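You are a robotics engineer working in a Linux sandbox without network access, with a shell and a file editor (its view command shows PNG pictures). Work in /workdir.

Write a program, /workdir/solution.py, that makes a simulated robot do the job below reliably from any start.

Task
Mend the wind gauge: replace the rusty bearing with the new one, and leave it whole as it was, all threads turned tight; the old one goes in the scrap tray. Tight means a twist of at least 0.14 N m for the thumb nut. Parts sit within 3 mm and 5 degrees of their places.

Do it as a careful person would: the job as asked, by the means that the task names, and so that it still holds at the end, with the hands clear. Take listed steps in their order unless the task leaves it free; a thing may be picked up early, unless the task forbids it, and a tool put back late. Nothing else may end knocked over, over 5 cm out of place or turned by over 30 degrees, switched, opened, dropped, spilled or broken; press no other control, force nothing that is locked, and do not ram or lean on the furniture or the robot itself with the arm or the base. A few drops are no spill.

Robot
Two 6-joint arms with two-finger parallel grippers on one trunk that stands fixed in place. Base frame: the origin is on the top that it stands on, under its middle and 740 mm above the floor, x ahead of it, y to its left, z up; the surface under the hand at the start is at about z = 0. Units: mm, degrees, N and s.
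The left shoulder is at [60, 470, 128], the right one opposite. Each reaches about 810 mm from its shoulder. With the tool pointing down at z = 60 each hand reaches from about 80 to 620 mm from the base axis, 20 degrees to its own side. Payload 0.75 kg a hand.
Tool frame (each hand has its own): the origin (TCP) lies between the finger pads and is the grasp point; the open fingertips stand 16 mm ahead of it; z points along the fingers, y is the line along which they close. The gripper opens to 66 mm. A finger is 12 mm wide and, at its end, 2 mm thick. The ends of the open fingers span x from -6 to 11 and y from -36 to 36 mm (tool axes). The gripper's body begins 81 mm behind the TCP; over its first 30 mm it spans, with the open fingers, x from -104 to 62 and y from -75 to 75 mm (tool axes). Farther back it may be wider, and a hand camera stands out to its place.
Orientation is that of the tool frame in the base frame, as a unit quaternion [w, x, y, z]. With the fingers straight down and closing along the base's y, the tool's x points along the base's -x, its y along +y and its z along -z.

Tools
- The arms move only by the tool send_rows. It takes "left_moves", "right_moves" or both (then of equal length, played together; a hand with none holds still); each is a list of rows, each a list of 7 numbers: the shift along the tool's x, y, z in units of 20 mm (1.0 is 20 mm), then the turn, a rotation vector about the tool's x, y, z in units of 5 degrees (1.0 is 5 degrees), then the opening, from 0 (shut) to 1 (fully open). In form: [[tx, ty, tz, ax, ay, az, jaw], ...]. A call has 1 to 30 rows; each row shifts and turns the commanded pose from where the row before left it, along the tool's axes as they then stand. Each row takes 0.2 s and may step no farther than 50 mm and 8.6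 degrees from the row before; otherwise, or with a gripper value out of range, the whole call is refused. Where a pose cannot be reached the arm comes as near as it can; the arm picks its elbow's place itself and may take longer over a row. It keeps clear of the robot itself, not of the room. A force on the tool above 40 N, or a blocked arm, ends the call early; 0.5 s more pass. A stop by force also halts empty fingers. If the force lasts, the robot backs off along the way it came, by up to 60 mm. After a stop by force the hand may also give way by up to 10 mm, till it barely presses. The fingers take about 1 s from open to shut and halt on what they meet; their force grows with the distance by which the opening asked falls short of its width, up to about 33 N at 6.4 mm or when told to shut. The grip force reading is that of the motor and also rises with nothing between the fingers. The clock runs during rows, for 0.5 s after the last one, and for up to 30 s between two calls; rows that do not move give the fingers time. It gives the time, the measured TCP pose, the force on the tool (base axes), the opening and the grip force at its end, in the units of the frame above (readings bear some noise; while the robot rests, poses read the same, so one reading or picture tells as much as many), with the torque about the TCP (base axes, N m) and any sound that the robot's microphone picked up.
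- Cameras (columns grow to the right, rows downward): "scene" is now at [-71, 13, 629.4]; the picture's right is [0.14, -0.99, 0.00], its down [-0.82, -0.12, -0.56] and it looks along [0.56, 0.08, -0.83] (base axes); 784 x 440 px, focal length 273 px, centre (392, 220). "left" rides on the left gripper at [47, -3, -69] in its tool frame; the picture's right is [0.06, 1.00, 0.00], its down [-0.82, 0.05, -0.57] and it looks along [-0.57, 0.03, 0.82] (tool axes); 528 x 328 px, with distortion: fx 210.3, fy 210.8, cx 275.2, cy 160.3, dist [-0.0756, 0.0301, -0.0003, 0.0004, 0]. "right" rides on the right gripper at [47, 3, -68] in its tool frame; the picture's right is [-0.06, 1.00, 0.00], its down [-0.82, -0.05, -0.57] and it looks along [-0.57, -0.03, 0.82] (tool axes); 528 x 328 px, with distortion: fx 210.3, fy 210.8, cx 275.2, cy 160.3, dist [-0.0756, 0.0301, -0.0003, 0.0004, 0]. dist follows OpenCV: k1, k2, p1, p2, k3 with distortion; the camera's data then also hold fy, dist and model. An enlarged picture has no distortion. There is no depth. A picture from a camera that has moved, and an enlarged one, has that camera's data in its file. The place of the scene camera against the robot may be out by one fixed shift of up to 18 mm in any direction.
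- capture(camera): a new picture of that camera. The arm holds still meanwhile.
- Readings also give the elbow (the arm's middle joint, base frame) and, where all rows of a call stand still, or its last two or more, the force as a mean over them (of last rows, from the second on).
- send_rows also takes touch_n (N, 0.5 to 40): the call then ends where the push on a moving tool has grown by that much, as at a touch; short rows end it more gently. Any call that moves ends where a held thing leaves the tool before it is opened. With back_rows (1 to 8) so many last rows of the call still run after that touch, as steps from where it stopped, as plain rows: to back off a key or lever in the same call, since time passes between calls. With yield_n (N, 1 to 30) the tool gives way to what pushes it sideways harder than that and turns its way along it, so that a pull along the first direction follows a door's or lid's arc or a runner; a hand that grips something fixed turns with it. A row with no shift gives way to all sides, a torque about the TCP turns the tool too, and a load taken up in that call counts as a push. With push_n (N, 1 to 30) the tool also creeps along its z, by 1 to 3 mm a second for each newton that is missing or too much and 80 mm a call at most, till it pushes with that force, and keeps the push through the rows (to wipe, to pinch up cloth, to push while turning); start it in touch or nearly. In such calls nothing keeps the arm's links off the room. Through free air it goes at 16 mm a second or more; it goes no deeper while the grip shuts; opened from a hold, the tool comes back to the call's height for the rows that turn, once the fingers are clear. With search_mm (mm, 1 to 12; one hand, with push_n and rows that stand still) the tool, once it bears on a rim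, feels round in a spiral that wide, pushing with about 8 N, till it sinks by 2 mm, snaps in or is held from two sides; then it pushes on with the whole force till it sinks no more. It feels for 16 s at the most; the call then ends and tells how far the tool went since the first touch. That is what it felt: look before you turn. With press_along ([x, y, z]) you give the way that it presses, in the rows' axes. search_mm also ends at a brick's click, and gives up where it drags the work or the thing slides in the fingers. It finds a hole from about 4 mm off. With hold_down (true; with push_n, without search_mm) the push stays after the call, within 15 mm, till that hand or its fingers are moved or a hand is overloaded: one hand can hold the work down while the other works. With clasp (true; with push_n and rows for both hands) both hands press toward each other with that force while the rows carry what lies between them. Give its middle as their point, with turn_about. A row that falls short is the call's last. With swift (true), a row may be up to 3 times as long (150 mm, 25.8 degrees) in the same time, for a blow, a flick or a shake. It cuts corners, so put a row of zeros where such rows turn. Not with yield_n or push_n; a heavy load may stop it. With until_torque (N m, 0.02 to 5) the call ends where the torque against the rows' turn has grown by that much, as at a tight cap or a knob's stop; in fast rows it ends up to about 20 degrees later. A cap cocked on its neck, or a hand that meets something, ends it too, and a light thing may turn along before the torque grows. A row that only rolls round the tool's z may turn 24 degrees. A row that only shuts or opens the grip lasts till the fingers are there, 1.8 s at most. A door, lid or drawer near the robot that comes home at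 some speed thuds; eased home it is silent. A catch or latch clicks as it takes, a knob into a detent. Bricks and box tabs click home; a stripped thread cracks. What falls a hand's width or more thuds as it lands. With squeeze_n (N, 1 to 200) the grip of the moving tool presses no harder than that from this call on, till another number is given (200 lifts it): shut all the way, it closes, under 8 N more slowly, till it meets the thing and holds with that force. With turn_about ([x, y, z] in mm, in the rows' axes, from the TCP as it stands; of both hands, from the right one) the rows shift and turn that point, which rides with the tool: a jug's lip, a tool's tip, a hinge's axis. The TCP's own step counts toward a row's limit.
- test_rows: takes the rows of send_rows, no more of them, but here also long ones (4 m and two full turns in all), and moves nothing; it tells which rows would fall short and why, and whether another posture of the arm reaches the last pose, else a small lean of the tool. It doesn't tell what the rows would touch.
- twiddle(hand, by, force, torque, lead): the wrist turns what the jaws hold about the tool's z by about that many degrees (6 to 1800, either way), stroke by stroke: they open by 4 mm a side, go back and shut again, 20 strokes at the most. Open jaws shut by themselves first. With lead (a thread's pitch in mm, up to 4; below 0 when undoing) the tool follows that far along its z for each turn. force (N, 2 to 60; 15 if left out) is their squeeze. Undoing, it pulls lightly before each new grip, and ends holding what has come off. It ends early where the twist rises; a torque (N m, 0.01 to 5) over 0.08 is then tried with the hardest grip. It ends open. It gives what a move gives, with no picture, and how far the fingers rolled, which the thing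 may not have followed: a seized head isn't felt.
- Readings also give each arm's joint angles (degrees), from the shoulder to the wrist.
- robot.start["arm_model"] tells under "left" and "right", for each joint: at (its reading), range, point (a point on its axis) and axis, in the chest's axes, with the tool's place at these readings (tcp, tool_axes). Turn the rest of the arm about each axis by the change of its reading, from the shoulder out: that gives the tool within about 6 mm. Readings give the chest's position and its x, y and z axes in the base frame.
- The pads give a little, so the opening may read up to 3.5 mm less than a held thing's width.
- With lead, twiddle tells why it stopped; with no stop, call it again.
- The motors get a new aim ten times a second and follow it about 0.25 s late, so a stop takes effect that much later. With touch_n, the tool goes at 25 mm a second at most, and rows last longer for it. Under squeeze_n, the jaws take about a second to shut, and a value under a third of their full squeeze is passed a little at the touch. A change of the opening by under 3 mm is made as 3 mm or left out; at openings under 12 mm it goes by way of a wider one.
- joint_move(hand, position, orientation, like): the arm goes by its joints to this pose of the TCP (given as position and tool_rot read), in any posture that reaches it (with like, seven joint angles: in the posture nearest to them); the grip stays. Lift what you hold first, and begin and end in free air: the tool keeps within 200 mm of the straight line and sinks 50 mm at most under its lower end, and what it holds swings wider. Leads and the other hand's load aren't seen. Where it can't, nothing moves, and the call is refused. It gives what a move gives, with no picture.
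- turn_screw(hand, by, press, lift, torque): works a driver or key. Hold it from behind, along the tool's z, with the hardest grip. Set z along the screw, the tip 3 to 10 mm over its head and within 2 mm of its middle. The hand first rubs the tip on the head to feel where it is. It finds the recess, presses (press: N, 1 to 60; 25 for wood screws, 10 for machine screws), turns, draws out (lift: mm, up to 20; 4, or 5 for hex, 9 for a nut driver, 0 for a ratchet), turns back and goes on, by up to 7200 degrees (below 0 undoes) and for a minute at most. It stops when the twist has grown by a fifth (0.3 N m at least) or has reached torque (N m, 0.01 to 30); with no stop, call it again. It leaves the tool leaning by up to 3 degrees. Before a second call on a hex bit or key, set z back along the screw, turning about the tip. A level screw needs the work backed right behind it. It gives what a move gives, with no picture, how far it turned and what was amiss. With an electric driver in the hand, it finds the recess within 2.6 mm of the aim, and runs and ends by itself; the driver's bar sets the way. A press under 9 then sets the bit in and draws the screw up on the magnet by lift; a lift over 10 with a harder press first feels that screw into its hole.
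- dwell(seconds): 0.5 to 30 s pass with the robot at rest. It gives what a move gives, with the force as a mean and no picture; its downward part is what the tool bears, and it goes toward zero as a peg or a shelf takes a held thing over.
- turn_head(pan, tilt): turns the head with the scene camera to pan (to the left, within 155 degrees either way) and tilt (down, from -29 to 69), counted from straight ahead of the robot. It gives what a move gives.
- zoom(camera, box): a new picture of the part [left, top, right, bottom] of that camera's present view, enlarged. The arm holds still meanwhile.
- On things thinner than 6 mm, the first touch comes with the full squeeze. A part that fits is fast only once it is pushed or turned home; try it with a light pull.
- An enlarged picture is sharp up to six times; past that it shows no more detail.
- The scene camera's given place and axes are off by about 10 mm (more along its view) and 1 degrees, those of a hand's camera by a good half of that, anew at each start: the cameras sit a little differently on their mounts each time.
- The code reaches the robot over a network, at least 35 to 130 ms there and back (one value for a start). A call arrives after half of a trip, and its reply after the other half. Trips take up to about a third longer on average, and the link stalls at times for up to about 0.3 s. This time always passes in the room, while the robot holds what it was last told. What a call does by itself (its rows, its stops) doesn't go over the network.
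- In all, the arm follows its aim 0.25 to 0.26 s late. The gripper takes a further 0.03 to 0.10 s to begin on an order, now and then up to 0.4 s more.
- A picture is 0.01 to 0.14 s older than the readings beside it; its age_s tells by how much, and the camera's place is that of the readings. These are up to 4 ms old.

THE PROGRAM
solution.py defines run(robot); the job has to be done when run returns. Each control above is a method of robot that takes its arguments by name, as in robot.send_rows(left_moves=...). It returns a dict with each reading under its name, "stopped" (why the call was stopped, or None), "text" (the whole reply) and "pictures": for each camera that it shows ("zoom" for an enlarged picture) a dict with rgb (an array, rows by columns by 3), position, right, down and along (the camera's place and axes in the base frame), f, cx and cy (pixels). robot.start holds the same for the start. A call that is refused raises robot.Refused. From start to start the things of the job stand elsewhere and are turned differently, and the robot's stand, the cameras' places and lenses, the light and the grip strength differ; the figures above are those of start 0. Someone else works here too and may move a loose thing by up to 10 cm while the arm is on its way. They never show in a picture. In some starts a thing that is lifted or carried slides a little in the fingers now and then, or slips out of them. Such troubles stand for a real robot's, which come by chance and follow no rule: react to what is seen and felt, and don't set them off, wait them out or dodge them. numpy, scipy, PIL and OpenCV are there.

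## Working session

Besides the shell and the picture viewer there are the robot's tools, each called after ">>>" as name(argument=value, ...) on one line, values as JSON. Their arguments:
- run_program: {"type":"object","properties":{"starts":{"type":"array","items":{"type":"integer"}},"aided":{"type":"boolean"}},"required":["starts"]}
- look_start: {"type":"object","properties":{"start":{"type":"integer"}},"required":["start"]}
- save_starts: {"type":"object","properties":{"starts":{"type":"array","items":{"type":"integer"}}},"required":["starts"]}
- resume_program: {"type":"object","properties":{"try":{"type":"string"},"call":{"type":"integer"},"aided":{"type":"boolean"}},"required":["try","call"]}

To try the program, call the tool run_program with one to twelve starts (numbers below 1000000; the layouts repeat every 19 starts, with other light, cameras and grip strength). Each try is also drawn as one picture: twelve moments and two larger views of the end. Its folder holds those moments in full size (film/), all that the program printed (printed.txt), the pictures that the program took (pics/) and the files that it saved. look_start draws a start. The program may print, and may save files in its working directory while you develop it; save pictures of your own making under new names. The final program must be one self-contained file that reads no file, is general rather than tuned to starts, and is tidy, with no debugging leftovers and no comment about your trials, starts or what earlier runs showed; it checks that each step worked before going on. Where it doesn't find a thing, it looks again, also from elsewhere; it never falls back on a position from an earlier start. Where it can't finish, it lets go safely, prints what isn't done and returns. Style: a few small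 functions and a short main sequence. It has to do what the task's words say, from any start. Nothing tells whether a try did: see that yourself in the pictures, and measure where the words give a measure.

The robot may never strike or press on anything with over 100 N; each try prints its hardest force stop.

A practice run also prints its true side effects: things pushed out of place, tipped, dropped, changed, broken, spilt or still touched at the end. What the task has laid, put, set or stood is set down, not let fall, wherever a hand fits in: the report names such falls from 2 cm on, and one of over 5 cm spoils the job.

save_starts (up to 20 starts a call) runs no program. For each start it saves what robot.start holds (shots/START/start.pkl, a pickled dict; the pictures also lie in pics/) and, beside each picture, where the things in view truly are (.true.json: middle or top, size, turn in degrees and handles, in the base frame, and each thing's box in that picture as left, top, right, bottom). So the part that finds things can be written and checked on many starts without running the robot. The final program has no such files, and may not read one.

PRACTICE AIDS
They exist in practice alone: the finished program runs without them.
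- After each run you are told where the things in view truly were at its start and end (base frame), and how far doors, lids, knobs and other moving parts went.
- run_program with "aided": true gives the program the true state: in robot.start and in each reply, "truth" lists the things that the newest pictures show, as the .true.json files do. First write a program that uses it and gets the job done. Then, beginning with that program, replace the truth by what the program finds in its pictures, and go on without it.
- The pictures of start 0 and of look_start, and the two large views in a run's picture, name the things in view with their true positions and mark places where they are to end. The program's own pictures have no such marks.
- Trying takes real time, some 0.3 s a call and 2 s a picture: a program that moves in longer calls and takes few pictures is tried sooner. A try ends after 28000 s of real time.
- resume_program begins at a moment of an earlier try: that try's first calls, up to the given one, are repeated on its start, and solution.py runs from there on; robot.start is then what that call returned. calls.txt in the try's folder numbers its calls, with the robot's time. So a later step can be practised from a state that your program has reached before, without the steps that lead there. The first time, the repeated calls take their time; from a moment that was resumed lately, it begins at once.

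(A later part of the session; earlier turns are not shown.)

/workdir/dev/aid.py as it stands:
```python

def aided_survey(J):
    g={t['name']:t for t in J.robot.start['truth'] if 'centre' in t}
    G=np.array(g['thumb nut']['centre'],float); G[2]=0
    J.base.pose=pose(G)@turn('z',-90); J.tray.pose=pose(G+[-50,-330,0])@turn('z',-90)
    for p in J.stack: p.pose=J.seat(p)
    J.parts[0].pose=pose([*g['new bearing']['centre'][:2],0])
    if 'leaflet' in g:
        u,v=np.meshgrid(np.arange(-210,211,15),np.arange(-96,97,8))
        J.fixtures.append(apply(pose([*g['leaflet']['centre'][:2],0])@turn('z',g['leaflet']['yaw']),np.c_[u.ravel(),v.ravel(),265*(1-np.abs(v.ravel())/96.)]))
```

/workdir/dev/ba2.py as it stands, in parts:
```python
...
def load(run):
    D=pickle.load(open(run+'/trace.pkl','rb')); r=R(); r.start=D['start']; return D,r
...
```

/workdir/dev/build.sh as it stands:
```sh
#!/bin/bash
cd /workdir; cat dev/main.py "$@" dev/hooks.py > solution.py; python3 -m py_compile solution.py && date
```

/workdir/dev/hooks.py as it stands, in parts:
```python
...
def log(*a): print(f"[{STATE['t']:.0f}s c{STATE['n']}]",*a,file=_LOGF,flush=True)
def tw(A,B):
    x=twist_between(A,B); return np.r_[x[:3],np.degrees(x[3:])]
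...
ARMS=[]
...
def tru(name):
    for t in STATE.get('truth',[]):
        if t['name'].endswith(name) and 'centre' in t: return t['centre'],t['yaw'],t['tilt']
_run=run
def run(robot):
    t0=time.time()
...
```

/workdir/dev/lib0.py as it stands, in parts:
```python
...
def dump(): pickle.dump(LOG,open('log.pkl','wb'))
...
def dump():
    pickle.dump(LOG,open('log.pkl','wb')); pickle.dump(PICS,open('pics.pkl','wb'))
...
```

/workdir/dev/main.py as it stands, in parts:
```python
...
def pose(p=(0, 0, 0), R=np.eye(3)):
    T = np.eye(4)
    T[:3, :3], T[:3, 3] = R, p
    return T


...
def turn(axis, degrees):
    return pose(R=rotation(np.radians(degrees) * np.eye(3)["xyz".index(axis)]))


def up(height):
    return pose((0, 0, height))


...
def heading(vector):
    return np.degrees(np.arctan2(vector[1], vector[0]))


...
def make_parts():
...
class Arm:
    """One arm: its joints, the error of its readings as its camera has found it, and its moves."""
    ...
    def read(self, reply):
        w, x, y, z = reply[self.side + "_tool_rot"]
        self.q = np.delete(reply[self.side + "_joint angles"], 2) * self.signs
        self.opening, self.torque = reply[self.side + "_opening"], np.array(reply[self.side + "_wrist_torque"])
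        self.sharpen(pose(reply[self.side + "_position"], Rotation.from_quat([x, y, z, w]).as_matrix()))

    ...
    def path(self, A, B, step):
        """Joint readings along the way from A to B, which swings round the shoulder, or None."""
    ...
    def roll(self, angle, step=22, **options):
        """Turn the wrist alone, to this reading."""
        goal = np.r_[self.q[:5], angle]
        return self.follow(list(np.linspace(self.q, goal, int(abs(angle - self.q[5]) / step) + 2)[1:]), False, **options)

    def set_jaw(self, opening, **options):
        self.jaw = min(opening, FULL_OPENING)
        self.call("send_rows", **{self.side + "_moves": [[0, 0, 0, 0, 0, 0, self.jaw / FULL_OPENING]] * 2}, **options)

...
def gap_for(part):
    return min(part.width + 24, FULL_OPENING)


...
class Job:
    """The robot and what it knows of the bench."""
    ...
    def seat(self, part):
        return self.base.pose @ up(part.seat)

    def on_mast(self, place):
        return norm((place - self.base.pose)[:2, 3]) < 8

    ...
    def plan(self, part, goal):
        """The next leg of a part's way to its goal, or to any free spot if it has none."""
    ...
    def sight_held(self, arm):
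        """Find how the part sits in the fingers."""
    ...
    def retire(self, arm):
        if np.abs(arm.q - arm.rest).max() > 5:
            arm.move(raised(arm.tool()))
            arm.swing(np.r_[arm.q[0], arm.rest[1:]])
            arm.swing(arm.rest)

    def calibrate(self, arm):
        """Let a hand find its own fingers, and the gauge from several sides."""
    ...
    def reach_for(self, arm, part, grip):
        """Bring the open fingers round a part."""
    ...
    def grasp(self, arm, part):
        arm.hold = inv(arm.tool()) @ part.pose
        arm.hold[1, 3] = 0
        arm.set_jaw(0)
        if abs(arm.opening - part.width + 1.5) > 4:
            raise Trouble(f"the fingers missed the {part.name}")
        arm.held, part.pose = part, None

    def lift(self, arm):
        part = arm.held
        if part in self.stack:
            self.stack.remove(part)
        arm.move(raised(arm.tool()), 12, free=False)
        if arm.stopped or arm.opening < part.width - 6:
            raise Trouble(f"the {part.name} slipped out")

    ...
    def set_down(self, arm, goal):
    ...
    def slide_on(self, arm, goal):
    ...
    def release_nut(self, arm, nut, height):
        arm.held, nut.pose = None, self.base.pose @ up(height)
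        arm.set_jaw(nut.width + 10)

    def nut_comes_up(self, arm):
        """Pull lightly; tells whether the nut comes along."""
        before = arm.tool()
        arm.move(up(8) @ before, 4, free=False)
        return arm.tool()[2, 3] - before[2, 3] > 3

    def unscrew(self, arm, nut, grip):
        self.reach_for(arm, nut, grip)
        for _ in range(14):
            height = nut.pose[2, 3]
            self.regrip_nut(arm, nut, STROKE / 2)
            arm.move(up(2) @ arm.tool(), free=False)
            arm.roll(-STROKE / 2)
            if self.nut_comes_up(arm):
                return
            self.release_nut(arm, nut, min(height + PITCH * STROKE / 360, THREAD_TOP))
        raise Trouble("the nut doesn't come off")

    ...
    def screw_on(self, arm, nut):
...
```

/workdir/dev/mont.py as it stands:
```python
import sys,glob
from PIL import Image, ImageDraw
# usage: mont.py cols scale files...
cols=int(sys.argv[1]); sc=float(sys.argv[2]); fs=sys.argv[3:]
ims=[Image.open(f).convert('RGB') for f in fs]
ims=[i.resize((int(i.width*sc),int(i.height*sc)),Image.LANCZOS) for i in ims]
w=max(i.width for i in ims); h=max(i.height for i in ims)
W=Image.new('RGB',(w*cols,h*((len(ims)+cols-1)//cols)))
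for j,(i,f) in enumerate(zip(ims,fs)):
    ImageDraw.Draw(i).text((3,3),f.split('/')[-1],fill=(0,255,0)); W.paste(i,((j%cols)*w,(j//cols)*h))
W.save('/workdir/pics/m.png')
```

```bash
cd /workdir && grep -vE "roll " runs/012_start4/log.txt | tail -40 | cut -c1-200; echo; tail -30 runs/012_start16/log.txt | cut -c1-200; ls runs/012_start4 runs/012_start4/film
```

```text
[259s c155]   fit28 white q=0.82 c=0.44 d=[-0.01  0.   -0.01  0.02  0.01  0.  ] |z|=0.0
[260s c156]   move l [-67.1 280.4  42.5   6.9  15.2   0.4] miss [-0.61 -1.21  0.79] 0.4deg F [ 0.2 -0.6  4.6] o20.9 
[260s c156] > lower left 
[261s c157]   move l [-67.1 280.4  30.    6.9  15.2   0.4] miss [ 0.61 -1.53  2.26] 0.7deg F [-1.9  0.8 11.7] o20.9 
[261s c157] > let_go left 
[264s c159]   move l [-66.9 279.9  69.1   7.2  15.6   0.4] miss [-0.11 -0.77  2.55] 0.7deg F [-1.5 -0.8 -6. ] o45.8 
[264s c160]   fit29 white q=0.94 c=0.67 d=[ 0.98  1.17  0.18 -0.02  0.09 -0.  ] |z|=0.6
[264s c160] truth ([170.0, 208.0, 16.0], -100.0, 0) [170.98 208.83   0.18] -100.000017600934
[264s c160] ==== vane left [170. -60.   0.]
[264s c160] > reach_for left vane 
[268s c161]   move l [-67.  280.6 228.    7.4  16.2   0. ] miss [ 1.32  0.82 -1.89] 0.7deg F [-0.9 -0.2 -5.9] o55.7 
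[270s c162]   move l [-59.1 416.6 228.    9.1  30.    0. ] miss [0.27 0.07 0.86] 0.2deg F [-3.6  6.7 -3.3] o55.7 
[272s c163]   move l [-59.1 416.6 147.6   9.1  30.    0. ] miss [ 0.01  1.   -2.42] 0.3deg F [-0.8 -3.4  3.8] o55.7 
[272s c164]   fit30 blue+white+steel+rust+orange q=0.85 c=0.75 d=[ 0.4   0.19  0.26  0.11 -0.13 -0.07] |z|=0.6
[272s c165]   fit31 orange+brass q=0.85 c=0.79 d=[ 0.17  0.13 -0.1  -0.05  0.04 -0.18] |z|=0.4
[274s c166]   move l [-59.1 416.8  97.5   8.9  30.    0. ] miss [-0.    0.82 -0.02] 0.3deg F [ 1.5 -1.3  4.4] o55.7 
[274s c166] truth ([276.0, 116.0, 97.0], -90.0, 0) [276.13 109.83  73.9 ] -90.17587437698349
[274s c166] > grasp left vane
[276s c167] gap 30.8
[276s c167] > lift left
[278s c168]   ! send_rows stopped in row 7 (left hand): the held thing left the tool; the commanded pose is now the measured one ['stopped in row 7 (left hand): the held thing left the tool; the comma
[278s c168]   move l [-59.1 415.9 228.    8.7  29.9   0. ] miss [  0.03   0.21 -70.96] 0.9deg F [ 1.6 -2.9  1. ] o9.7 STOPPED
[278s c168] Traceback (most recent call last):
  File "solution.py", line 1026, in run
    try: _run(Spy(robot))
         ~~~~^^^^^^^^^^^^
  File "solution.py", line 959, in run
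    for part in J.parts[:1:-1]: go(part,None)
                                ~~^^^^^^^^^^^
  File "solution.py", line 952, in go
    log('gap',arm.opening); J.lift(arm)
                            ~~~~~~^^^^^
  File "solution.py", line 1016, in g
    log('>',name,*[getattr(x,'name',getattr(x,'side','')) for x in a]); return f(s,*a,**k)
                                                                               ~^^^^^^^^^^
  File "solution.py", line 826, in lift
    raise Trouble(f"the {part.name} slipped out")
<run_path>.Trouble: the vane slipped out

[278s c168] real 350.6404857635498 cpu 24.672773208

[136s c74]   roll -150.2 z 211.3 o25.0 F [2.1, -0.1, 1.8] Tz 0.11 
[137s c75]   move l [-70.2 489.1 219.3 150.6   0.3   0.2] miss [ 0.08 -0.31 -0.39] 0.4deg F [-4.5 13.  -8. ] o25.0 
[137s c75] gap 25.0
[137s c75] > lift left
[138s c76]   move l [-70.2 489.4 228.  150.6  -0.1   0. ] miss [-0.02 -0.55 -0.32] 0.1deg F [-4.9 15.4 -7.1] o25.0 
[140s c77]   roll -0.3 z 228.1 o25.0 F [-1.0, 3.6, -1.2] Tz -0.07 
[140s c78]   fit7 red q=0.48 c=0.68 d=[-0.25 -0.36 -0.06  1.   -0.8  -0.  ] |z|=0.4
[140s c78] hold [  0.11   0.14  -0.35   1.52   1.54 169.89]
[140s c78] > set_down left 
[140s c78] Traceback (most recent call last):
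  File "solution.py", line 1026, in run
    try: _run(Spy(robot))
         ~~~~^^^^^^^^^^^^
  File "solution.py", line 959, in run
    for part in J.parts[:1:-1]: go(part,None)
                                ~~^^^^^^^^^^^
  File "solution.py", line 956, in go
    else: J.set_down(arm,to)
          ~~~~~~~~~~^^^^^^^^
  File "solution.py", line 1016, in g
    log('>',name,*[getattr(x,'name',getattr(x,'side','')) for x in a]); return f(s,*a,**k)
                                                                               ~^^^^^^^^^^
  File "solution.py", line 844, in set_down
    self.travel(arm, up(30) @ goal @ inv(arm.hold))
    ~~~~~~~~~~~^^^^^^^^^^^^^^^^^^^^^^^^^^^^^^^^^^^^
  File "solution.py", line 781, in travel
    raise Trouble(f"the {arm.side} arm can't reach {T[:3, 3].round()}")
<run_path>.Trouble: the left arm can't reach [260. 210.  49.]

[140s c78] real 170.66259384155273 cpu 8.826292594
runs/012_start4:
calls.txt
film
film.png
fit000.jpg
fit001.jpg
fit002.jpg
fit003.jpg
fit004.jpg
fit005.jpg
fit006.jpg
fit007.jpg
fit008.jpg
fit009.jpg
fit010.jpg
fit011.jpg
fit012.jpg
fit013.jpg
fit014.jpg
fit015.jpg
fit016.jpg
fit017.jpg
fit018.jpg
fit019.jpg
fit020.jpg
fit021.jpg
fit022.jpg
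fit023.jpg
fit024.jpg
fit025.jpg
fit026.jpg
fit027.jpg
fit028.jpg
fit029.jpg
fit030.jpg
fit031.jpg
log.txt
pics
printed.txt
solution.py
trace.pkl

runs/012_start4/film:
00_0s.png
01_23s.png
02_42s.png
03_62s.png
04_81s.png
05_97s.png
06_118s.png
07_141s.png
08_170s.png
09_202s.png
10_239s.png
11_278s.png
```

```bash
cd /workdir && cat runs/012_start4/printed.txt | tail -20 | cut -c1-400; tail -5 runs/012_start4/calls.txt | cut -c1-400; python3 - <<'E'
import pickle
d=pickle.load(open('runs/012_start4/trace.pkl','rb'))
for n,m,k,r in d['trace'][-3:]:
    print(n,m,{a:(b if 'moves' not in a else len(b)) for a,b in k.items()}); print(r['text'])
E
```

```text
  File "solution.py", line 959, in run
    for part in J.parts[:1:-1]: go(part,None)
                                ~~^^^^^^^^^^^
  File "solution.py", line 952, in go
    log('gap',arm.opening); J.lift(arm)
                            ~~~~~~^^^^^
  File "solution.py", line 1016, in g
    log('>',name,*[getattr(x,'name',getattr(x,'side','')) for x in a]); return f(s,*a,**k)
                                                                               ~^^^^^^^^^^
  File "solution.py", line 826, in lift
    raise Trouble(f"the {part.name} slipped out")
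<run_path>.Trouble: the vane slipped out

164 271.6 s zoom
165 272.2 s zoom
166 274.5 s send_rows
167 275.9 s send_rows
168 277.9 s send_rows
166 send_rows {'left_moves': 5}
time_s: 274.5
left_position: [266.4, 101.5, 104.5]
left_tool_rot: [0.261, 0.438, 0.853, -0.111]
left_contact_force: [1.5, -1.3, 4.4]
left_wrist_torque: [0.14, 0.04, -0.03]
left_opening: 55.7
left_gripper_force: 0.1
left_joint angles: [64.4, 0.1, 0.0, 121.2, -16.8, 27.6, 22.7]
left_elbow: [86.0, 415.9, 428.1]
right_position: [300.4, -469.9, 324.4]
right_tool_rot: [-0.007, 0.003, 1.0, -0.001]
right_contact_force: [0.8, 0.0, -0.1]
right_wrist_torque: [0.02, 0.0, -0.01]
right_opening: 66.0
right_gripper_force: 0.1
right_joint angles: [0.1, -19.1, 0.0, 91.0, -0.1, 108.9, 0.3]
right_elbow: [18.0, -469.9, 430.8]
left joints allow a turn about the tool's z of: [200.0, -150.0]
chest position: [-0.2, -0.1, 128.0]
chest axes: [[1.0, 0.0, 0.0], [0.0, 1.0, 0.0], [0.0, 0.0, 1.0]]
head pan, tilt: [-6.1, 54.0]
167 send_rows {'left_moves': 2}
time_s: 275.9
left_position: [265.8, 101.2, 103.5]
left_tool_rot: [0.259, 0.438, 0.853, -0.112]
left_contact_force: [0.3, -0.2, 4.6]
left_mean force: [-0.27, -0.37, 3.47]
left_wrist_torque: [0.1, 0.06, 0.04]
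left_opening: 30.8
left_gripper_force: 33.1
left_joint angles: [64.4, 0.1, 0.0, 121.3, -16.3, 27.6, 22.4]
left_elbow: [86.0, 415.9, 428.1]
right_position: [300.4, -469.9, 324.4]
right_tool_rot: [-0.007, 0.003, 1.0, -0.001]
right_contact_force: [-0.8, 0.3, 0.6]
right_mean force: [-0.04, 0.2, 0.02]
right_wrist_torque: [-0.01, -0.01, 0.0]
right_opening: 66.0
right_gripper_force: 0.1
right_joint angles: [0.1, -19.1, 0.0, 91.0, -0.1, 108.9, 0.3]
right_elbow: [18.0, -469.9, 430.8]
left joints allow a turn about the tool's z of: [200.0, -150.0]
chest position: [-0.2, -0.1, 128.0]
chest axes: [[1.0, 0.0, 0.0], [0.0, 1.0, 0.0], [0.0, 0.0, 1.0]]
head pan, tilt: [-6.1, 54.0]
168 send_rows {'left_moves': 12}
time_s: 277.9
left_position: [267.9, 103.0, 164.1]
left_tool_rot: [0.256, 0.437, 0.855, -0.106]
left_contact_force: [1.6, -2.9, 1.0]
left_wrist_torque: [0.14, 0.26, -0.17]
left_opening: 9.7
left_gripper_force: 32.6
left_joint angles: [64.1, -4.7, 0.0, 113.9, -11.9, 40.1, 16.9]
left_elbow: [75.0, 439.1, 432.0]
right_position: [300.4, -469.9, 324.4]
right_tool_rot: [-0.007, 0.003, 1.0, -0.001]
right_contact_force: [-0.2, -0.3, -0.7]
right_wrist_torque: [-0.01, 0.0, 0.01]
right_opening: 66.0
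right_gripper_force: 0.1
right_joint angles: [0.1, -19.1, 0.0, 91.0, -0.1, 108.9, 0.3]
right_elbow: [18.0, -469.9, 430.8]
left joints allow a turn about the tool's z of: [190.0, -150.0]
chest position: [-0.2, -0.1, 128.0]
chest axes: [[1.0, 0.0, 0.0], [0.0, 1.0, 0.0], [0.0, 0.0, 1.0]]
head pan, tilt: [-6.1, 54.0]
stopped in row 7 (left hand): the held thing left the tool; the commanded pose is now the measured one
```

View /workdir/runs/012_start4/film.png

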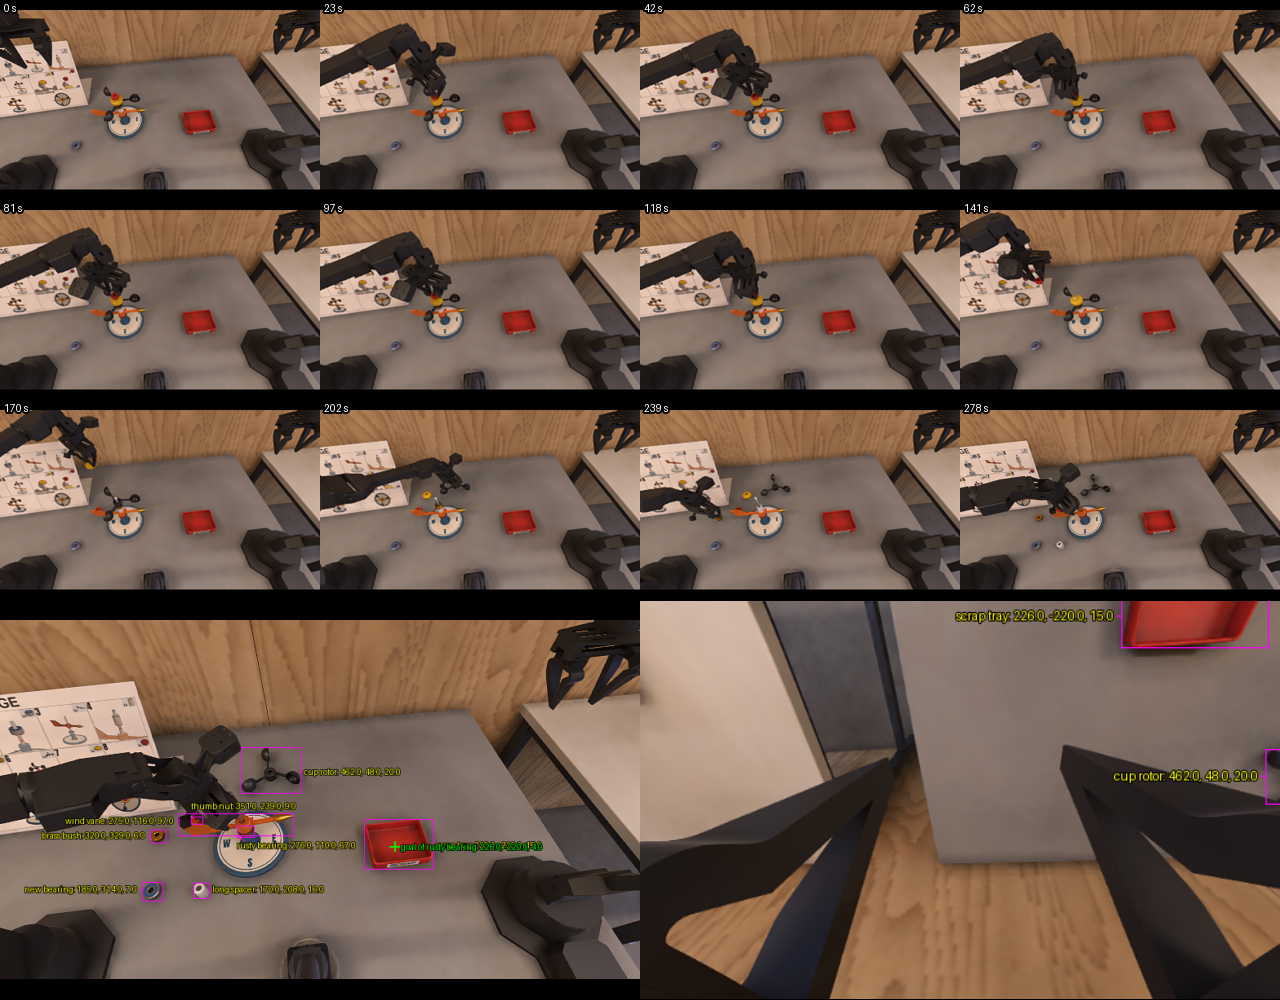

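```bash
cd /workdir && python3 - <<'E'
import re
s=open('dev/main.py').read()
s=s.replace("""            if self.nut_comes_up(arm):
                return
            self.release_nut(arm, nut, min(""","""            if self.nut_comes_up(arm):
                arm.hold = arm.hold @ turn("z", heading(inv(arm.hold)[:2, 0]) - heading(grip[:2, 0]))
                return
            self.release_nut(arm, nut, min(""")
open('dev/main.py','w').write(s)
h=open('dev/hooks.py').read()
h=h.replace("_run=run\n","""def save_state(J,**extra):
    r=J.robot; J.robot=None
    for a in J.arms: a.robot=None
    import io
    class P(pickle.Pickler):
        def reducer_override(s,o):
            if isinstance(o,type) and o.__name__ in globals() and globals()[o.__name__] is o: return (eval,('CLS:'+o.__name__,))
            return NotImplemented
    def flat(o):
        return o
    d=dict(extra=extra,fix=J.fixtures,stack=[p.name for p in J.stack],poses={t.name:t.pose for t in [J.base,J.tray,*J.parts]},
        arms=[{k:(v.name if k=='held' and v else v) for k,v in a.__dict__.items()} for a in J.arms],
        other={k:v for k,v in J.__dict__.items() if k not in('robot','arms','base','tray','parts','stack','fixtures')})
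    pickle.dump(d,open(f'state{STATE["n"]:03d}.pkl','wb')); J.robot=r
    for a in J.arms: a.robot=r
def load_state(robot,path):
    d=pickle.load(open(path,'rb')); J=Job.__new__(Job); J.robot=robot
    J.base,J.tray,*J.parts=make_parts(); N={t.name:t for t in [J.base,J.tray,*J.parts]}
    for k,v in d['poses'].items(): N[k].pose=v
    J.stack=[N[k] for k in d['stack']]; J.fixtures=d['fix']; J.arms=[]; J.__dict__.update(d['other'])
    for ad in d['arms']:
        a=Arm.__new__(Arm); a.__dict__.update(ad); a.robot=robot; a.held=N.get(a.held); J.arms.append(a); ARMS.append(a)
    STATE['n']=int(path[-7:-4]); return J,d['extra']
_run=run
""")
h=h.replace("""    import io
    class P(pickle.Pickler):
        def reducer_override(s,o):
            if isinstance(o,type) and o.__name__ in globals() and globals()[o.__name__] is o: return (eval,('CLS:'+o.__name__,))
            return NotImplemented
    def flat(o):
        return o
""","")
open('dev/hooks.py','w').write(h)
E
cat > dev/e7.py <<'E'

RESUME=None
def run(robot):
    if RESUME: J,ex=load_state(robot,RESUME); first=ex['i']; done=ex['done']
    else: J=Job(robot); aided_survey(J); first=0; done=set()
    nut=J.parts[-1]; new,old=J.parts[:2]
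    def go(part,goal):
        arm,grip,to=J.plan(part,goal); log('====',part.name,arm.side,to[:3,3])
        if arm.side not in done: J.calibrate(arm); done.add(arm.side); log('err',arm.error)
        mast=part in J.stack
        if part is nut and goal is None: J.unscrew(arm,nut,grip)
        else: J.reach_for(arm,part,grip); log('truth',tru(part.name),part.pose[:3,3],heading(part.pose[:2,0])); J.grasp(arm,part)
        log('gap',arm.opening)
        try: J.lift(arm)
        except Trouble:
            if not mast: raise
            log('SLIP'); arm.held=None; arm.set_jaw(gap_for(part)); part.pose=J.seat(part); J.stack.append(part); return False
        if part is nut and goal is None: arm.roll(0)
        J.sight_held(arm); log('hold',tw(inv(grip),arm.hold))
        if J.on_mast(to): J.screw_on(arm,nut) if part is nut else J.slide_on(arm,to)
        else: J.set_down(arm,to)
        log('truth',tru(part.name),part.pose[:3,3],heading(part.pose[:2,0]))
        return goal is None or norm((to-goal)[:3,3])<1
    steps=[(p,None) for p in J.parts[:1:-1]]+[(old,J.tray.pose@up(4))]+[(p,J.seat(p)) for p in [new]+J.parts[2:]]
    for i,(part,goal) in enumerate(steps):
        if i<first: continue
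        save_state(J,i=i,done=done)
        while not go(part,goal): pass
    for a in J.arms: J.retire(a)
E
dev/build.sh dev/aid.py dev/e7.py
```

```text
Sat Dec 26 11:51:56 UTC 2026
```

>>> run_program(starts=[4,16], aided=true)

```text
start 4: the program ran to its end; ended at 372 s after 217 calls; force stops 0; side effects: none; picture: runs/013_start4/film.png
truly, at the start (base frame, mm): new bearing middle [185.0, 314.0, 7.0], turned -170.0 degrees; wind vane middle [276.0, 116.0, 97.0], turned -90.0 degrees; long spacer middle [276.0, 110.0, 114.0], turned -90.0 degrees; brass bush middle [276.0, 110.0, 136.0], turned -90.0 degrees; cup rotor middle [274.0, 95.0, 162.0], turned -90.0 degrees; rain hood middle [276.0, 110.0, 174.0], turned -90.0 degrees; thumb nut middle [276.0, 110.0, 192.0], turned -90.0 degrees; rusty bearing middle [276.0, 110.0, 67.0], turned -90.0 degrees; scrap tray top [226.0, -220.0, 4.0], turned -90.0 degrees; leaflet middle [478.0, 513.0, 133.0], turned -87.0 degrees; scrap tray middle [226.0, -220.0, 15.0], turned -90.0 degrees
truly, at the end (base frame, mm): new bearing middle [185.0, 314.0, 7.0], turned -170.0 degrees; wind vane middle [179.0, -60.0, 23.0], turned -159.0 degrees; long spacer middle [169.0, 208.0, 16.0], turned -100.0 degrees; brass bush middle [321.0, 327.0, 6.0], turned -81.0 degrees; cup rotor middle [462.0, 46.0, 20.0], turned -120.0 degrees; rain hood middle [440.0, 210.0, 8.0], turned -104.0 degrees; thumb nut middle [348.0, 240.0, 9.0], turned 35.0 degrees; rusty bearing middle [231.0, -220.0, 11.0], turned 26.0 degrees; scrap tray top [226.0, -220.0, 4.0], turned -90.0 degrees; leaflet middle [478.0, 513.0, 133.0], turned -87.0 degrees; scrap tray middle [226.0, -220.0, 15.0], turned -90.0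 degrees
); log('truth',tru(part.name),part.pose[:3,3],heading(part.pose[:2,0])); J.grasp(arm,part)
          ~~~~~~~~~~~^^^^^^^^^^^^^^^
  File "solution.py", line 1026, in g
    log('>',name,*[getattr(x,'name',getattr(x,'side','')) for x in a]); return f(s,*a,**k)
                                                                               ~^^^^^^^^^^
  File "solution.py", line 810, in reach_for
    arm.settle(part.pose @ grip)
    ~~~~~~~~~~^^^^^^^^^^^^^^^^^^
  File "solution.py", line 567, in settle
    raise Trouble(f"the {self.side} arm was stopped")
<run_path>.Trouble: the left arm was stopped

start 16: the program ran to its end; ended at 313 s after 182 calls; force stops 0; side effects: gauge spacer is still touched; picture: runs/013_start16/film.png
truly, at the start (base frame, mm): new bearing middle [129.0, 256.0, 7.0], turned -90.0 degrees; wind vane middle [226.0, 16.0, 97.0], turned -90.0 degrees; long spacer middle [226.0, 10.0, 114.0], turned -90.0 degrees; brass bush middle [226.0, 10.0, 136.0], turned -90.0 degrees; cup rotor middle [224.0, -5.0, 162.0], turned -90.0 degrees; rain hood middle [226.0, 10.0, 174.0], turned -90.0 degrees; thumb nut middle [226.0, 10.0, 192.0], turned -90.0 degrees; rusty bearing middle [226.0, 10.0, 67.0], turned -90.0 degrees; scrap tray top [176.0, -320.0, 4.0], turned -90.0 degrees; leaflet middle [440.0, 367.0, 133.0], turned -94.0 degrees; scrap tray middle [176.0, -320.0, 15.0], turned -90.0 degrees
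truly, at the end (base frame, mm): new bearing middle [129.0, 256.0, 7.0], turned -90.0 degrees; wind vane middle [226.0, 16.0, 97.0], turned -90.0 degrees; long spacer middle [264.0, 298.0, 43.0], turned -64.0 degrees; brass bush middle [317.0, -209.0, 6.0], turned -101.0 degrees; cup rotor middle [392.0, -270.0, 20.0], turned -161.0 degrees; rain hood middle [172.0, 181.0, 8.0], turned -144.0 degrees; thumb nut middle [261.0, 210.0, 9.0], turned -63.0 degrees; rusty bearing middle [226.0, 10.0, 67.0], turned -90.0 degrees; scrap tray top [176.0, -320.0, 4.0], turned -90.0 degrees; leaflet middle [440.0, 367.0, 133.0], turned -94.0 degrees; scrap tray middle [176.0, -320.0, 15.0], turned -90.0 degrees
         ~~^^^^^^^^^^^
  File "solution.py", line 965, in go
    else: J.set_down(arm,to)
          ~~~~~~~~~~^^^^^^^^
  File "solution.py", line 1026, in g
    log('>',name,*[getattr(x,'name',getattr(x,'side','')) for x in a]); return f(s,*a,**k)
                                                                               ~^^^^^^^^^^
  File "solution.py", line 845, in set_down
    self.sight_held(arm)
    ~~~~~~~~~~~~~~~^^^^^
  File "solution.py", line 760, in sight_held
    raise Trouble(f"the {part.name} isn't seen in the fingers")
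<run_path>.Trouble: the spacer isn't seen in the fingers
```

```bash
cd /workdir && grep -n "==== vane" runs/013_start4/log.txt; sed -n '/==== vane/,/Traceback/p' runs/013_start4/log.txt | cut -c1-180; echo; sed -n '/==== spacer/,/Traceback/p' runs/013_start16/log.txt | cut -c1-180
```

```text
198:[255s c157] ==== vane left [170. -60.   0.]
[255s c157] ==== vane left [170. -60.   0.]
[255s c157] > reach_for left vane 
[258s c158]   move l [-67.3 282.6 228.    6.6  15.8  -0.9] miss [ 0.14  2.64 -2.38] 0.4deg F [-0.3  1.3 -5.5] o55.9 
[260s c159]   move l [-59.1 416.6 228.    9.1  30.    0. ] miss [-0.77 -0.29 -1.3 ] 0.3deg F [-3.9  8.7 -3.7] o55.9 
[262s c160]   move l [-59.1 416.6 147.6   9.1  30.    0. ] miss [-0.43  0.81  1.23] 0.2deg F [-1.3 -0.8  2.9] o55.9 
[262s c161]   fit30 blue+white+steel+rust+orange q=0.84 c=0.75 d=[ 0.72  0.75  0.68  0.24 -0.16 -0.19] |z|=0.9
[262s c162]   fit31 orange+brass q=0.84 c=0.77 d=[ 0.17  0.12  0.05 -0.04  0.04 -0.39] |z|=0.4
[265s c163]   move l [-59.1 416.8  97.7   8.7  30.    0. ] miss [ 1.27 -0.42 -0.25] 0.4deg F [ 0.9 -1.7  4.7] o55.9 
[266s c164]   move l [-59.1 416.8  97.7   8.7  30.    0. ] miss [-0.3  -0.05 -0.8 ] 0.1deg F [ 1.8 -7.1 -3. ] o55.9 
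[266s c164] truth ([276.0, 116.0, 97.0], -90.0, 0) [276.12 109.83  74.05] -90.38722871780176
[266s c164] > grasp left vane
[268s c165] gap 30.8
[268s c165] > lift left
[270s c166]   move l [-59.1 416.7 228.    8.5  30.1   0.1] miss [ 0.29  1.26 -1.39] 0.2deg F [-0.1 -0.4 -7.9] o30.8 
[270s c167]   fit32 orange+brass q=0.73 c=0.93 d=[-0.61 -0.44 -1.07 -0.48  0.56 -0.31] |z|=0.6
[270s c167] hold [-0.45 -0.31 -0.27 -0.43  0.44 -0.34]
[270s c167] > set_down left 
[274s c168]   move l [-78.  538.9 228.  -41.6  30.6   0. ] miss [3.47 0.32 0.74] 0.6deg F [-5.  14.3 -6.3] o30.8 
[276s c169]   move l [-78.  538.9  53.8 -41.6  30.6   0. ] miss [-0.08  1.4   1.04] 0.1deg F [ 1.  -1.6  3.3] o30.8 
[276s c170]   fit33 orange+brass q=0.83 c=0.68 d=[-0.09  0.   -0.1   0.01  0.05  0.09] |z|=0.1
[278s c171]   move l [-78.  538.9  33.9 -41.7  30.6  -0. ] miss [ 0.64 -0.13 -0.06] 0.2deg F [ 1.  -1.7  3.5] o30.8 
[278s c171] > lower left 
[279s c172]   move l [-78.  538.9  21.4 -41.7  30.6  -0. ] miss [0.01 0.15 1.05] 0.1deg F [-0.3  3.3  4.6] o30.8 
[280s c173]   move l [-78.  538.9  17.4 -41.7  30.6  -0. ] miss [-0.27 -0.99  5.26] 0.3deg F [-0.8  2.8  8.1] o30.8 
[280s c173] > let_go left 
[283s c175]   move l [-78.1 538.6  57.1 -41.7  30.6  -0.1] miss [-0.81 -0.48 -0.64] 0.6deg F [-0.2  1.1 -5.4] o55.9 
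[283s c176]   fit34 orange+brass q=0.90 c=0.76 d=[ 0.31  1.04 -1.21 -0.04 -0.03  0.38] |z|=0.7
[283s c176] truth ([179.0, -60.0, 23.0], -159.0, 0) [170.06 -61.08  -1.21] -159.61995191740309
[283s c176] ==== rusty bearing right [ 226. -220.    4.]
[283s c176] > calibrate right
[286s c177]   move l [-78.2 538.9 228.  -42.   30.8  -0.3] miss [ 1.41  0.24 -0.96] 0.3deg F [-4.  15.2 -5.9] o55.9 
[305s c181]   move r [ 66.2 458.8 325.    3.4  10.    0. ] miss [-1.15 -0.22 -1.33] 0.1deg F [ -5.1 -10.3  -8.8] o66.0 
[305s c182]   fit35 None q=0.96 c=1.00 d=[-1.97  0.25  2.98  0.17  0.09 -1.01] |z|=1.8
[305s c183]   fit36 blue+white+steel+rust q=0.80 c=0.79 d=[-24.56  -8.84   7.2   -0.93   2.74   0.41] |z|=1.3
[309s c184]   move r [ 67.2 461.7 280.  -47.6   0.    0. ] miss [ 1.29 -0.27 -2.57] 0.6deg F [-0.3 -1.   1.8] o66.0 
[309s c185]   fit37 blue+white+steel+rust q=0.74 c=0.82 d=[ 0.66  1.23  0.65  0.19 -0.04 -0.56] |z|=0.8
[314s c186]   move r [ 59.9 488.1 280.   59.6  10.   -0. ] miss [ 1.71 -0.74  0.99] 0.4deg F [ -9.1 -12.1  -7.4] o66.0 
[314s c187]   fit38 blue+white+steel+rust q=0.80 c=0.77 d=[ 0.77 -2.04 -1.2  -0.02 -0.18 -0.18] |z|=1.6
[318s c188]   move r [ 69.6 529.1 250.    0.   30.    0. ] miss [-0.91 -0.83 -4.81] 1.1deg F [ 4.7 11.2  3.8] o66.0 
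[318s c189]   fit39 blue+white+steel+rust q=0.81 c=0.81 d=[ 0.12  3.38  0.65  0.22 -0.01  0.45] |z|=1.6
[318s c189] err [-0.01  0.09  0.04 -1.81  1.91 -0.7   0.11  0.27  1.74  0.67  0.26 -3.58  0.   -0.01  0.02]
[318s c189] > reach_for right rusty bearing 
[321s c190]   move r [ 69.6 615.8 228.   -9.6  30.    0. ] miss [ 1.68 -1.09  1.76] 0.3deg F [ -4.4 -17.7  -6.5] o59.0 
[322s c191]   move r [ 69.6 615.8 130.6  -9.6  30.    0. ] miss [-0.13 -0.35  0.58] 0.2deg F [0.  0.6 3.8] o59.0 
[322s c192]   fit40 blue+white+steel+rust q=0.82 c=0.72 d=[ 0.7   0.07  0.91 -0.07  0.11 -0.03] |z|=1.2
[322s c193]   fit41 rust q=0.76 c=0.72 d=[ 0.83 -0.52  0.09 -0.    0.    0.  ] |z|=1.4
[325s c194]   move r [ 69.6 614.8  80.7  -9.6  30.    0. ] miss [-0.39  1.14  0.84] 0.2deg F [1.7 0.7 3.5] o59.0 
[326s c195]   move r [ 69.6 614.8  80.7  -9.6  30.    0. ] miss [ 0.2   0.25 -2.73] 0.4deg F [ 4.3 12.6 -3.3] o59.0 
[327s c196]   move r [ 69.6 614.8  80.7  -9.6  30.    0. ] miss [0.56 0.07 0.29] 0.4deg F [ 0.1  0.9 -5.7] o59.0 
[327s c196] truth ([276.0, 110.0, 67.0], -90.0, 0) [275.48 109.17  60.09] -90.00000009265534
[327s c196] > grasp right rusty bearing
[329s c197] gap 32.6
[329s c197] > lift right
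[332s c198]   move r [ 69.6 616.4 228.   -9.5  30.   -0.2] miss [-0.92 -1.28  1.07] 0.3deg F [-3.  -3.7 -0.8] o31.7 
[332s c199]   fit42 rust q=0.76 c=0.64 d=[ 1.33 -0.52 -2.54 -0.16 -0.34 -0.  ] |z|=1.2
[332s c199] hold [ 1.55 -0.67 -2.82 -0.32 -0.04 -0.18]
[332s c199] > set_down right 
[337s c200]   move r [ 56.1 301.  228.  124.2  30.2  -0.3] miss [-0.29  0.11 -1.92] 0.3deg F [6.1 7.2 0.9] o31.7 
[339s c201]   move r [ 56.1 301.   57.4 124.2  30.2  -0.3] miss [0.24 2.28 1.41] 0.6deg F [0.4 0.5 2.7] o31.7 
[339s c202]   fit43 rust q=0.82 c=0.29 d=[ 0.24 -0.13 -0.08  0.04  0.    0.  ] |z|=0.1
[341s c203]   move r [ 56.1 300.9  37.5 124.2  30.2  -0.3] miss [-0.18  0.79 -0.9 ] 0.5deg F [0.4 1.2 2.8] o31.7 
[341s c203] > lower right 
[342s c204]   move r [ 56.1 300.9  25.  124.2  30.2  -0.3] miss [ 0.   -0.75  3.59] 0.1deg F [-1.5 -0.9  9.5] o31.7 
[342s c204] > let_go right 
[345s c206]   move r [ 55.9 300.3  65.6 124.5  30.2  -0.4] miss [0.88 0.26 1.63] 0.3deg F [-1.4  0.8 -5.1] o58.5 
[345s c207]   fit44 rust q=0.85 c=0.38 d=[-0.08 -0.89  0.95 -0.09 -0.03  0.  ] |z|=0.7
[345s c207] truth ([231.0, -220.0, 11.0], 26.0, 0) [ 226.38 -220.8     4.95] 30.000028328540377
[345s c207] ==== new bearing left [276. 110.  60.]
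[345s c207] > reach_for left new bearing 
[348s c208]   move r [ 55.7 301.  228.  124.9  30.3  -0.4] miss [-1.03  0.1  -0.82] 0.2deg F [-0.4 -0.3 -5. ] o58.5 
[367s c212]   move l [-50.8 197.  228.  -29.2  30.    0. ] miss [1.96 1.33 0.68] 0.4deg F [ 2.6 -3.5  4. ] o58.7 
[369s c213]   move l [-50.8 197.   70.6 -29.2  30.    0. ] miss [-0.8  -0.12 -0.27] 0.5deg F [-0.7 -1.9  3.9] o58.7 
[369s c214]   fit45 steel+seal q=0.66 c=0.85 d=[0.35 1.02 0.13 0.07 0.03 0.  ] |z|=0.3
[371s c215]   move l [-50.5 196.5  42.7 -29.5  30.    0. ] miss [0.55 0.3  1.37] 0.2deg F [ 0.8 -3.   4.6] o58.7 
[371s c216]   fit46 steel+seal q=0.72 c=0.88 d=[ 0.07 -0.27  0.01  0.06  0.04  0.  ] |z|=0.3
[372s c217]   ! send_rows None ["left hand out of reach, approached as far as the arm can: row 1 (row 1: the arm would meet the robot's body; short by 11.0 mm and 0.0 degrees)"]
[372s c217]   move l [-50.5 196.7  20.7 -29.5  30.    0. ] miss [ 0.28  0.77 23.08] 0.2deg F [ 0.1 -2.4  4.7] o58.7 STOPPED
[372s c217] Traceback (most recent call last):

[266s c155] ==== spacer left [260. 300.   0.]
[266s c155] > reach_for left spacer 
[269s c156]   move r [ 45.6 368.6 228.   -5.7  16.1   0.4] miss [-0.67 -1.05 -1.8 ] 0.3deg F [-0.8  0.  -5.1] o53.8 
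[283s c159]   move l [-70.2 488.  228.   20.2  15.   -0. ] miss [ 0.84 -0.66 -1.08] 0.2deg F [-3.4 12.1 -5.3] o46.0 
[284s c160]   move l [-70.2 488.  179.2  20.2  15.   -0. ] miss [-0.34  0.11 -3.72] 0.6deg F [ 1.6 -6.5  3.6] o46.0 
[284s c161]   fit30 blue+white+steel+rust+orange q=0.82 c=0.78 d=[ 0.55  0.6  -0.51  0.22 -0.11 -0.16] |z|=1.0
[284s c162]   fit31 white q=0.92 c=0.88 d=[-0.08 -0.4   0.52 -0.1   0.1  -0.  ] |z|=1.0
[287s c163]   move l [-70.3 487.8 129.8  20.3  15.   -0. ] miss [ 0.81 -0.51  2.5 ] 0.3deg F [1.  0.  3.9] o46.0 
[288s c164]   move l [-70.3 487.8 129.8  20.3  15.   -0. ] miss [-1.11 -0.59  0.05] 0.6deg F [ 1.3 -1.9  3.2] o46.0 
[289s c165]   move l [-70.3 487.8 129.8  20.3  15.   -0. ] miss [-0.7   1.35 -0.31] 0.4deg F [-2.9 11.3 -2.6] o46.0 
[290s c166]   move l [-70.3 487.8 129.8  20.3  15.   -0. ] miss [ 0.2  -0.49  0.38] 0.2deg F [-1.5  7.7 -0.8] o46.0 
[290s c166] truth ([226.0, 10.0, 114.0], -91.0, 0) [225.6   10.08  98.52] -90.00007962487165
[290s c166] > grasp left spacer
[291s c167] gap 20.8
[291s c167] > lift left
[293s c168]   ! send_rows stopped in row 7 (left hand): the held thing left the tool; the commanded pose is now the measured one ['stopped in row 7 (left hand): the held thing left
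[293s c168]   move l [-70.2 489.  228.   19.9  15.4   0.2] miss [  0.38   0.23 -43.54] 0.8deg F [ 2.3 -6.3  5. ] o9.8 STOPPED
[293s c168] SLIP
[295s c169] ==== spacer left [260. 300.   0.]
[295s c169] > reach_for left spacer 
[297s c170]   move l [-70.1 488.7 228.   20.   14.7   0.4] miss [-0.33  0.62 -4.64] 0.3deg F [-2.2  9.4 -6.5] o45.8 
[298s c171]   move l [-70.2 488.  179.2  20.2  15.   -0. ] miss [-0.39  0.31 -0.17] 0.4deg F [  2.8 -10.2   1.8] o45.8 
[298s c172]   fit32 blue+white+steel+rust+orange q=0.83 c=0.78 d=[ 0.25  0.01 -0.12  0.   -0.04  0.  ] |z|=0.3
[298s c173]   fit33 white q=0.94 c=0.92 d=[-0.12  0.06  0.52 -0.11  0.1   0.  ] |z|=0.9
[301s c174]   move l [-70.2 487.9 129.8  20.2  15.   -0. ] miss [ 0.03 -0.81  2.19] 0.5deg F [ 0.8 -1.2  3.4] o45.8 
[302s c175]   move l [-70.2 487.9 129.8  20.2  15.   -0. ] miss [ 0.52  1.33 -2.58] 0.7deg F [0.  3.8 1.1] o45.8 
[303s c176]   move l [-70.2 487.9 129.8  20.2  15.   -0. ] miss [-0.56 -0.59  0.69] 0.3deg F [ 0.2 -0.1 -5.3] o45.8 
[303s c176] truth ([226.0, 10.0, 114.0], -56.0, 0) [226.06  10.12  98.52] -90.00010263005731
[303s c176] > grasp left spacer
[304s c177] gap 20.5
[304s c177] > lift left
[307s c178]   move l [-70.2 488.7 228.   20.2  15.1  -0.3] miss [ 0.16  0.94 -0.62] 0.5deg F [-2.6  9.4 -4.5] o20.5 
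[307s c179]   fit34 white q=0.86 c=0.66 d=[-0.58 -0.4  -0.45 -0.13  0.4  -0.  ] |z|=0.4
[307s c179] hold [-0.67 -0.48 -1.14 -0.13  0.43  0.31]
[307s c179] > set_down left 
[311s c180]   move l [-40.4 262.  228.    0.1  15.4  -0.2] miss [-0.51  0.48  1.3 ] 0.3deg F [ 3.4 -5.2  2.8] o19.5 
[313s c181]   move l [-40.4 262.   62.4   0.1  15.4  -0.2] miss [0.13 0.36 0.8 ] 0.1deg F [0.7 0.  3.6] o19.5 
[313s c182]   fit35 white q=0.07 c=0.55 d=[-0.86 -0.43 -0.39  0.93 -1.62  0.01] |z|=0.8
[313s c182] Traceback (most recent call last):
```

```bash
cd /workdir && python3 dev/mont.py 3 0.8 runs/013_start16/fit034.jpg runs/013_start16/fit035.jpg runs/013_start4/fit042.jpg runs/013_start4/fit043.jpg runs/013_start4/fit045.jpg runs/013_start4/fit046.jpg && python3 - <<'E'
import pickle
d=pickle.load(open('runs/013_start16/trace.pkl','rb'))
for n,m,k,r in d['trace'][-5:]:
    print(n,m,r.get('left_opening'),[t for t in r.get('truth',[]) if 'spacer' in t['name']])
E
```

```text
178 send_rows 20.5 [{'name': 'long spacer', 'centre': [226.0, 11.0, 211.0], 'size': [22.0, 22.0, 32.0], 'yaw': -58.0, 'tilt': 0, 'foot_top_z': [195.0, 227.0]}]
179 zoom None [{'name': 'long spacer', 'centre': [226.0, 11.0, 211.0], 'size': [22.0, 22.0, 32.0], 'yaw': -58.0, 'tilt': 0, 'foot_top_z': [195.0, 227.0]}]
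180 send_rows 19.5 [{'name': 'long spacer', 'centre': [262.0, 298.0, 209.0], 'size': [22.0, 22.0, 32.0], 'yaw': -64.0, 'tilt': 17, 'foot_top_z': [190.0, 229.0]}]
181 send_rows 19.5 [{'name': 'long spacer', 'centre': [263.0, 298.0, 43.0], 'size': [22.0, 22.0, 32.0], 'yaw': -64.0, 'tilt': 17, 'foot_top_z': [24.0, 63.0]}]
182 zoom None [{'name': 'long spacer', 'centre': [264.0, 298.0, 43.0], 'size': [22.0, 22.0, 32.0], 'yaw': -64.0, 'tilt': 17, 'foot_top_z': [24.0, 63.0]}]
```

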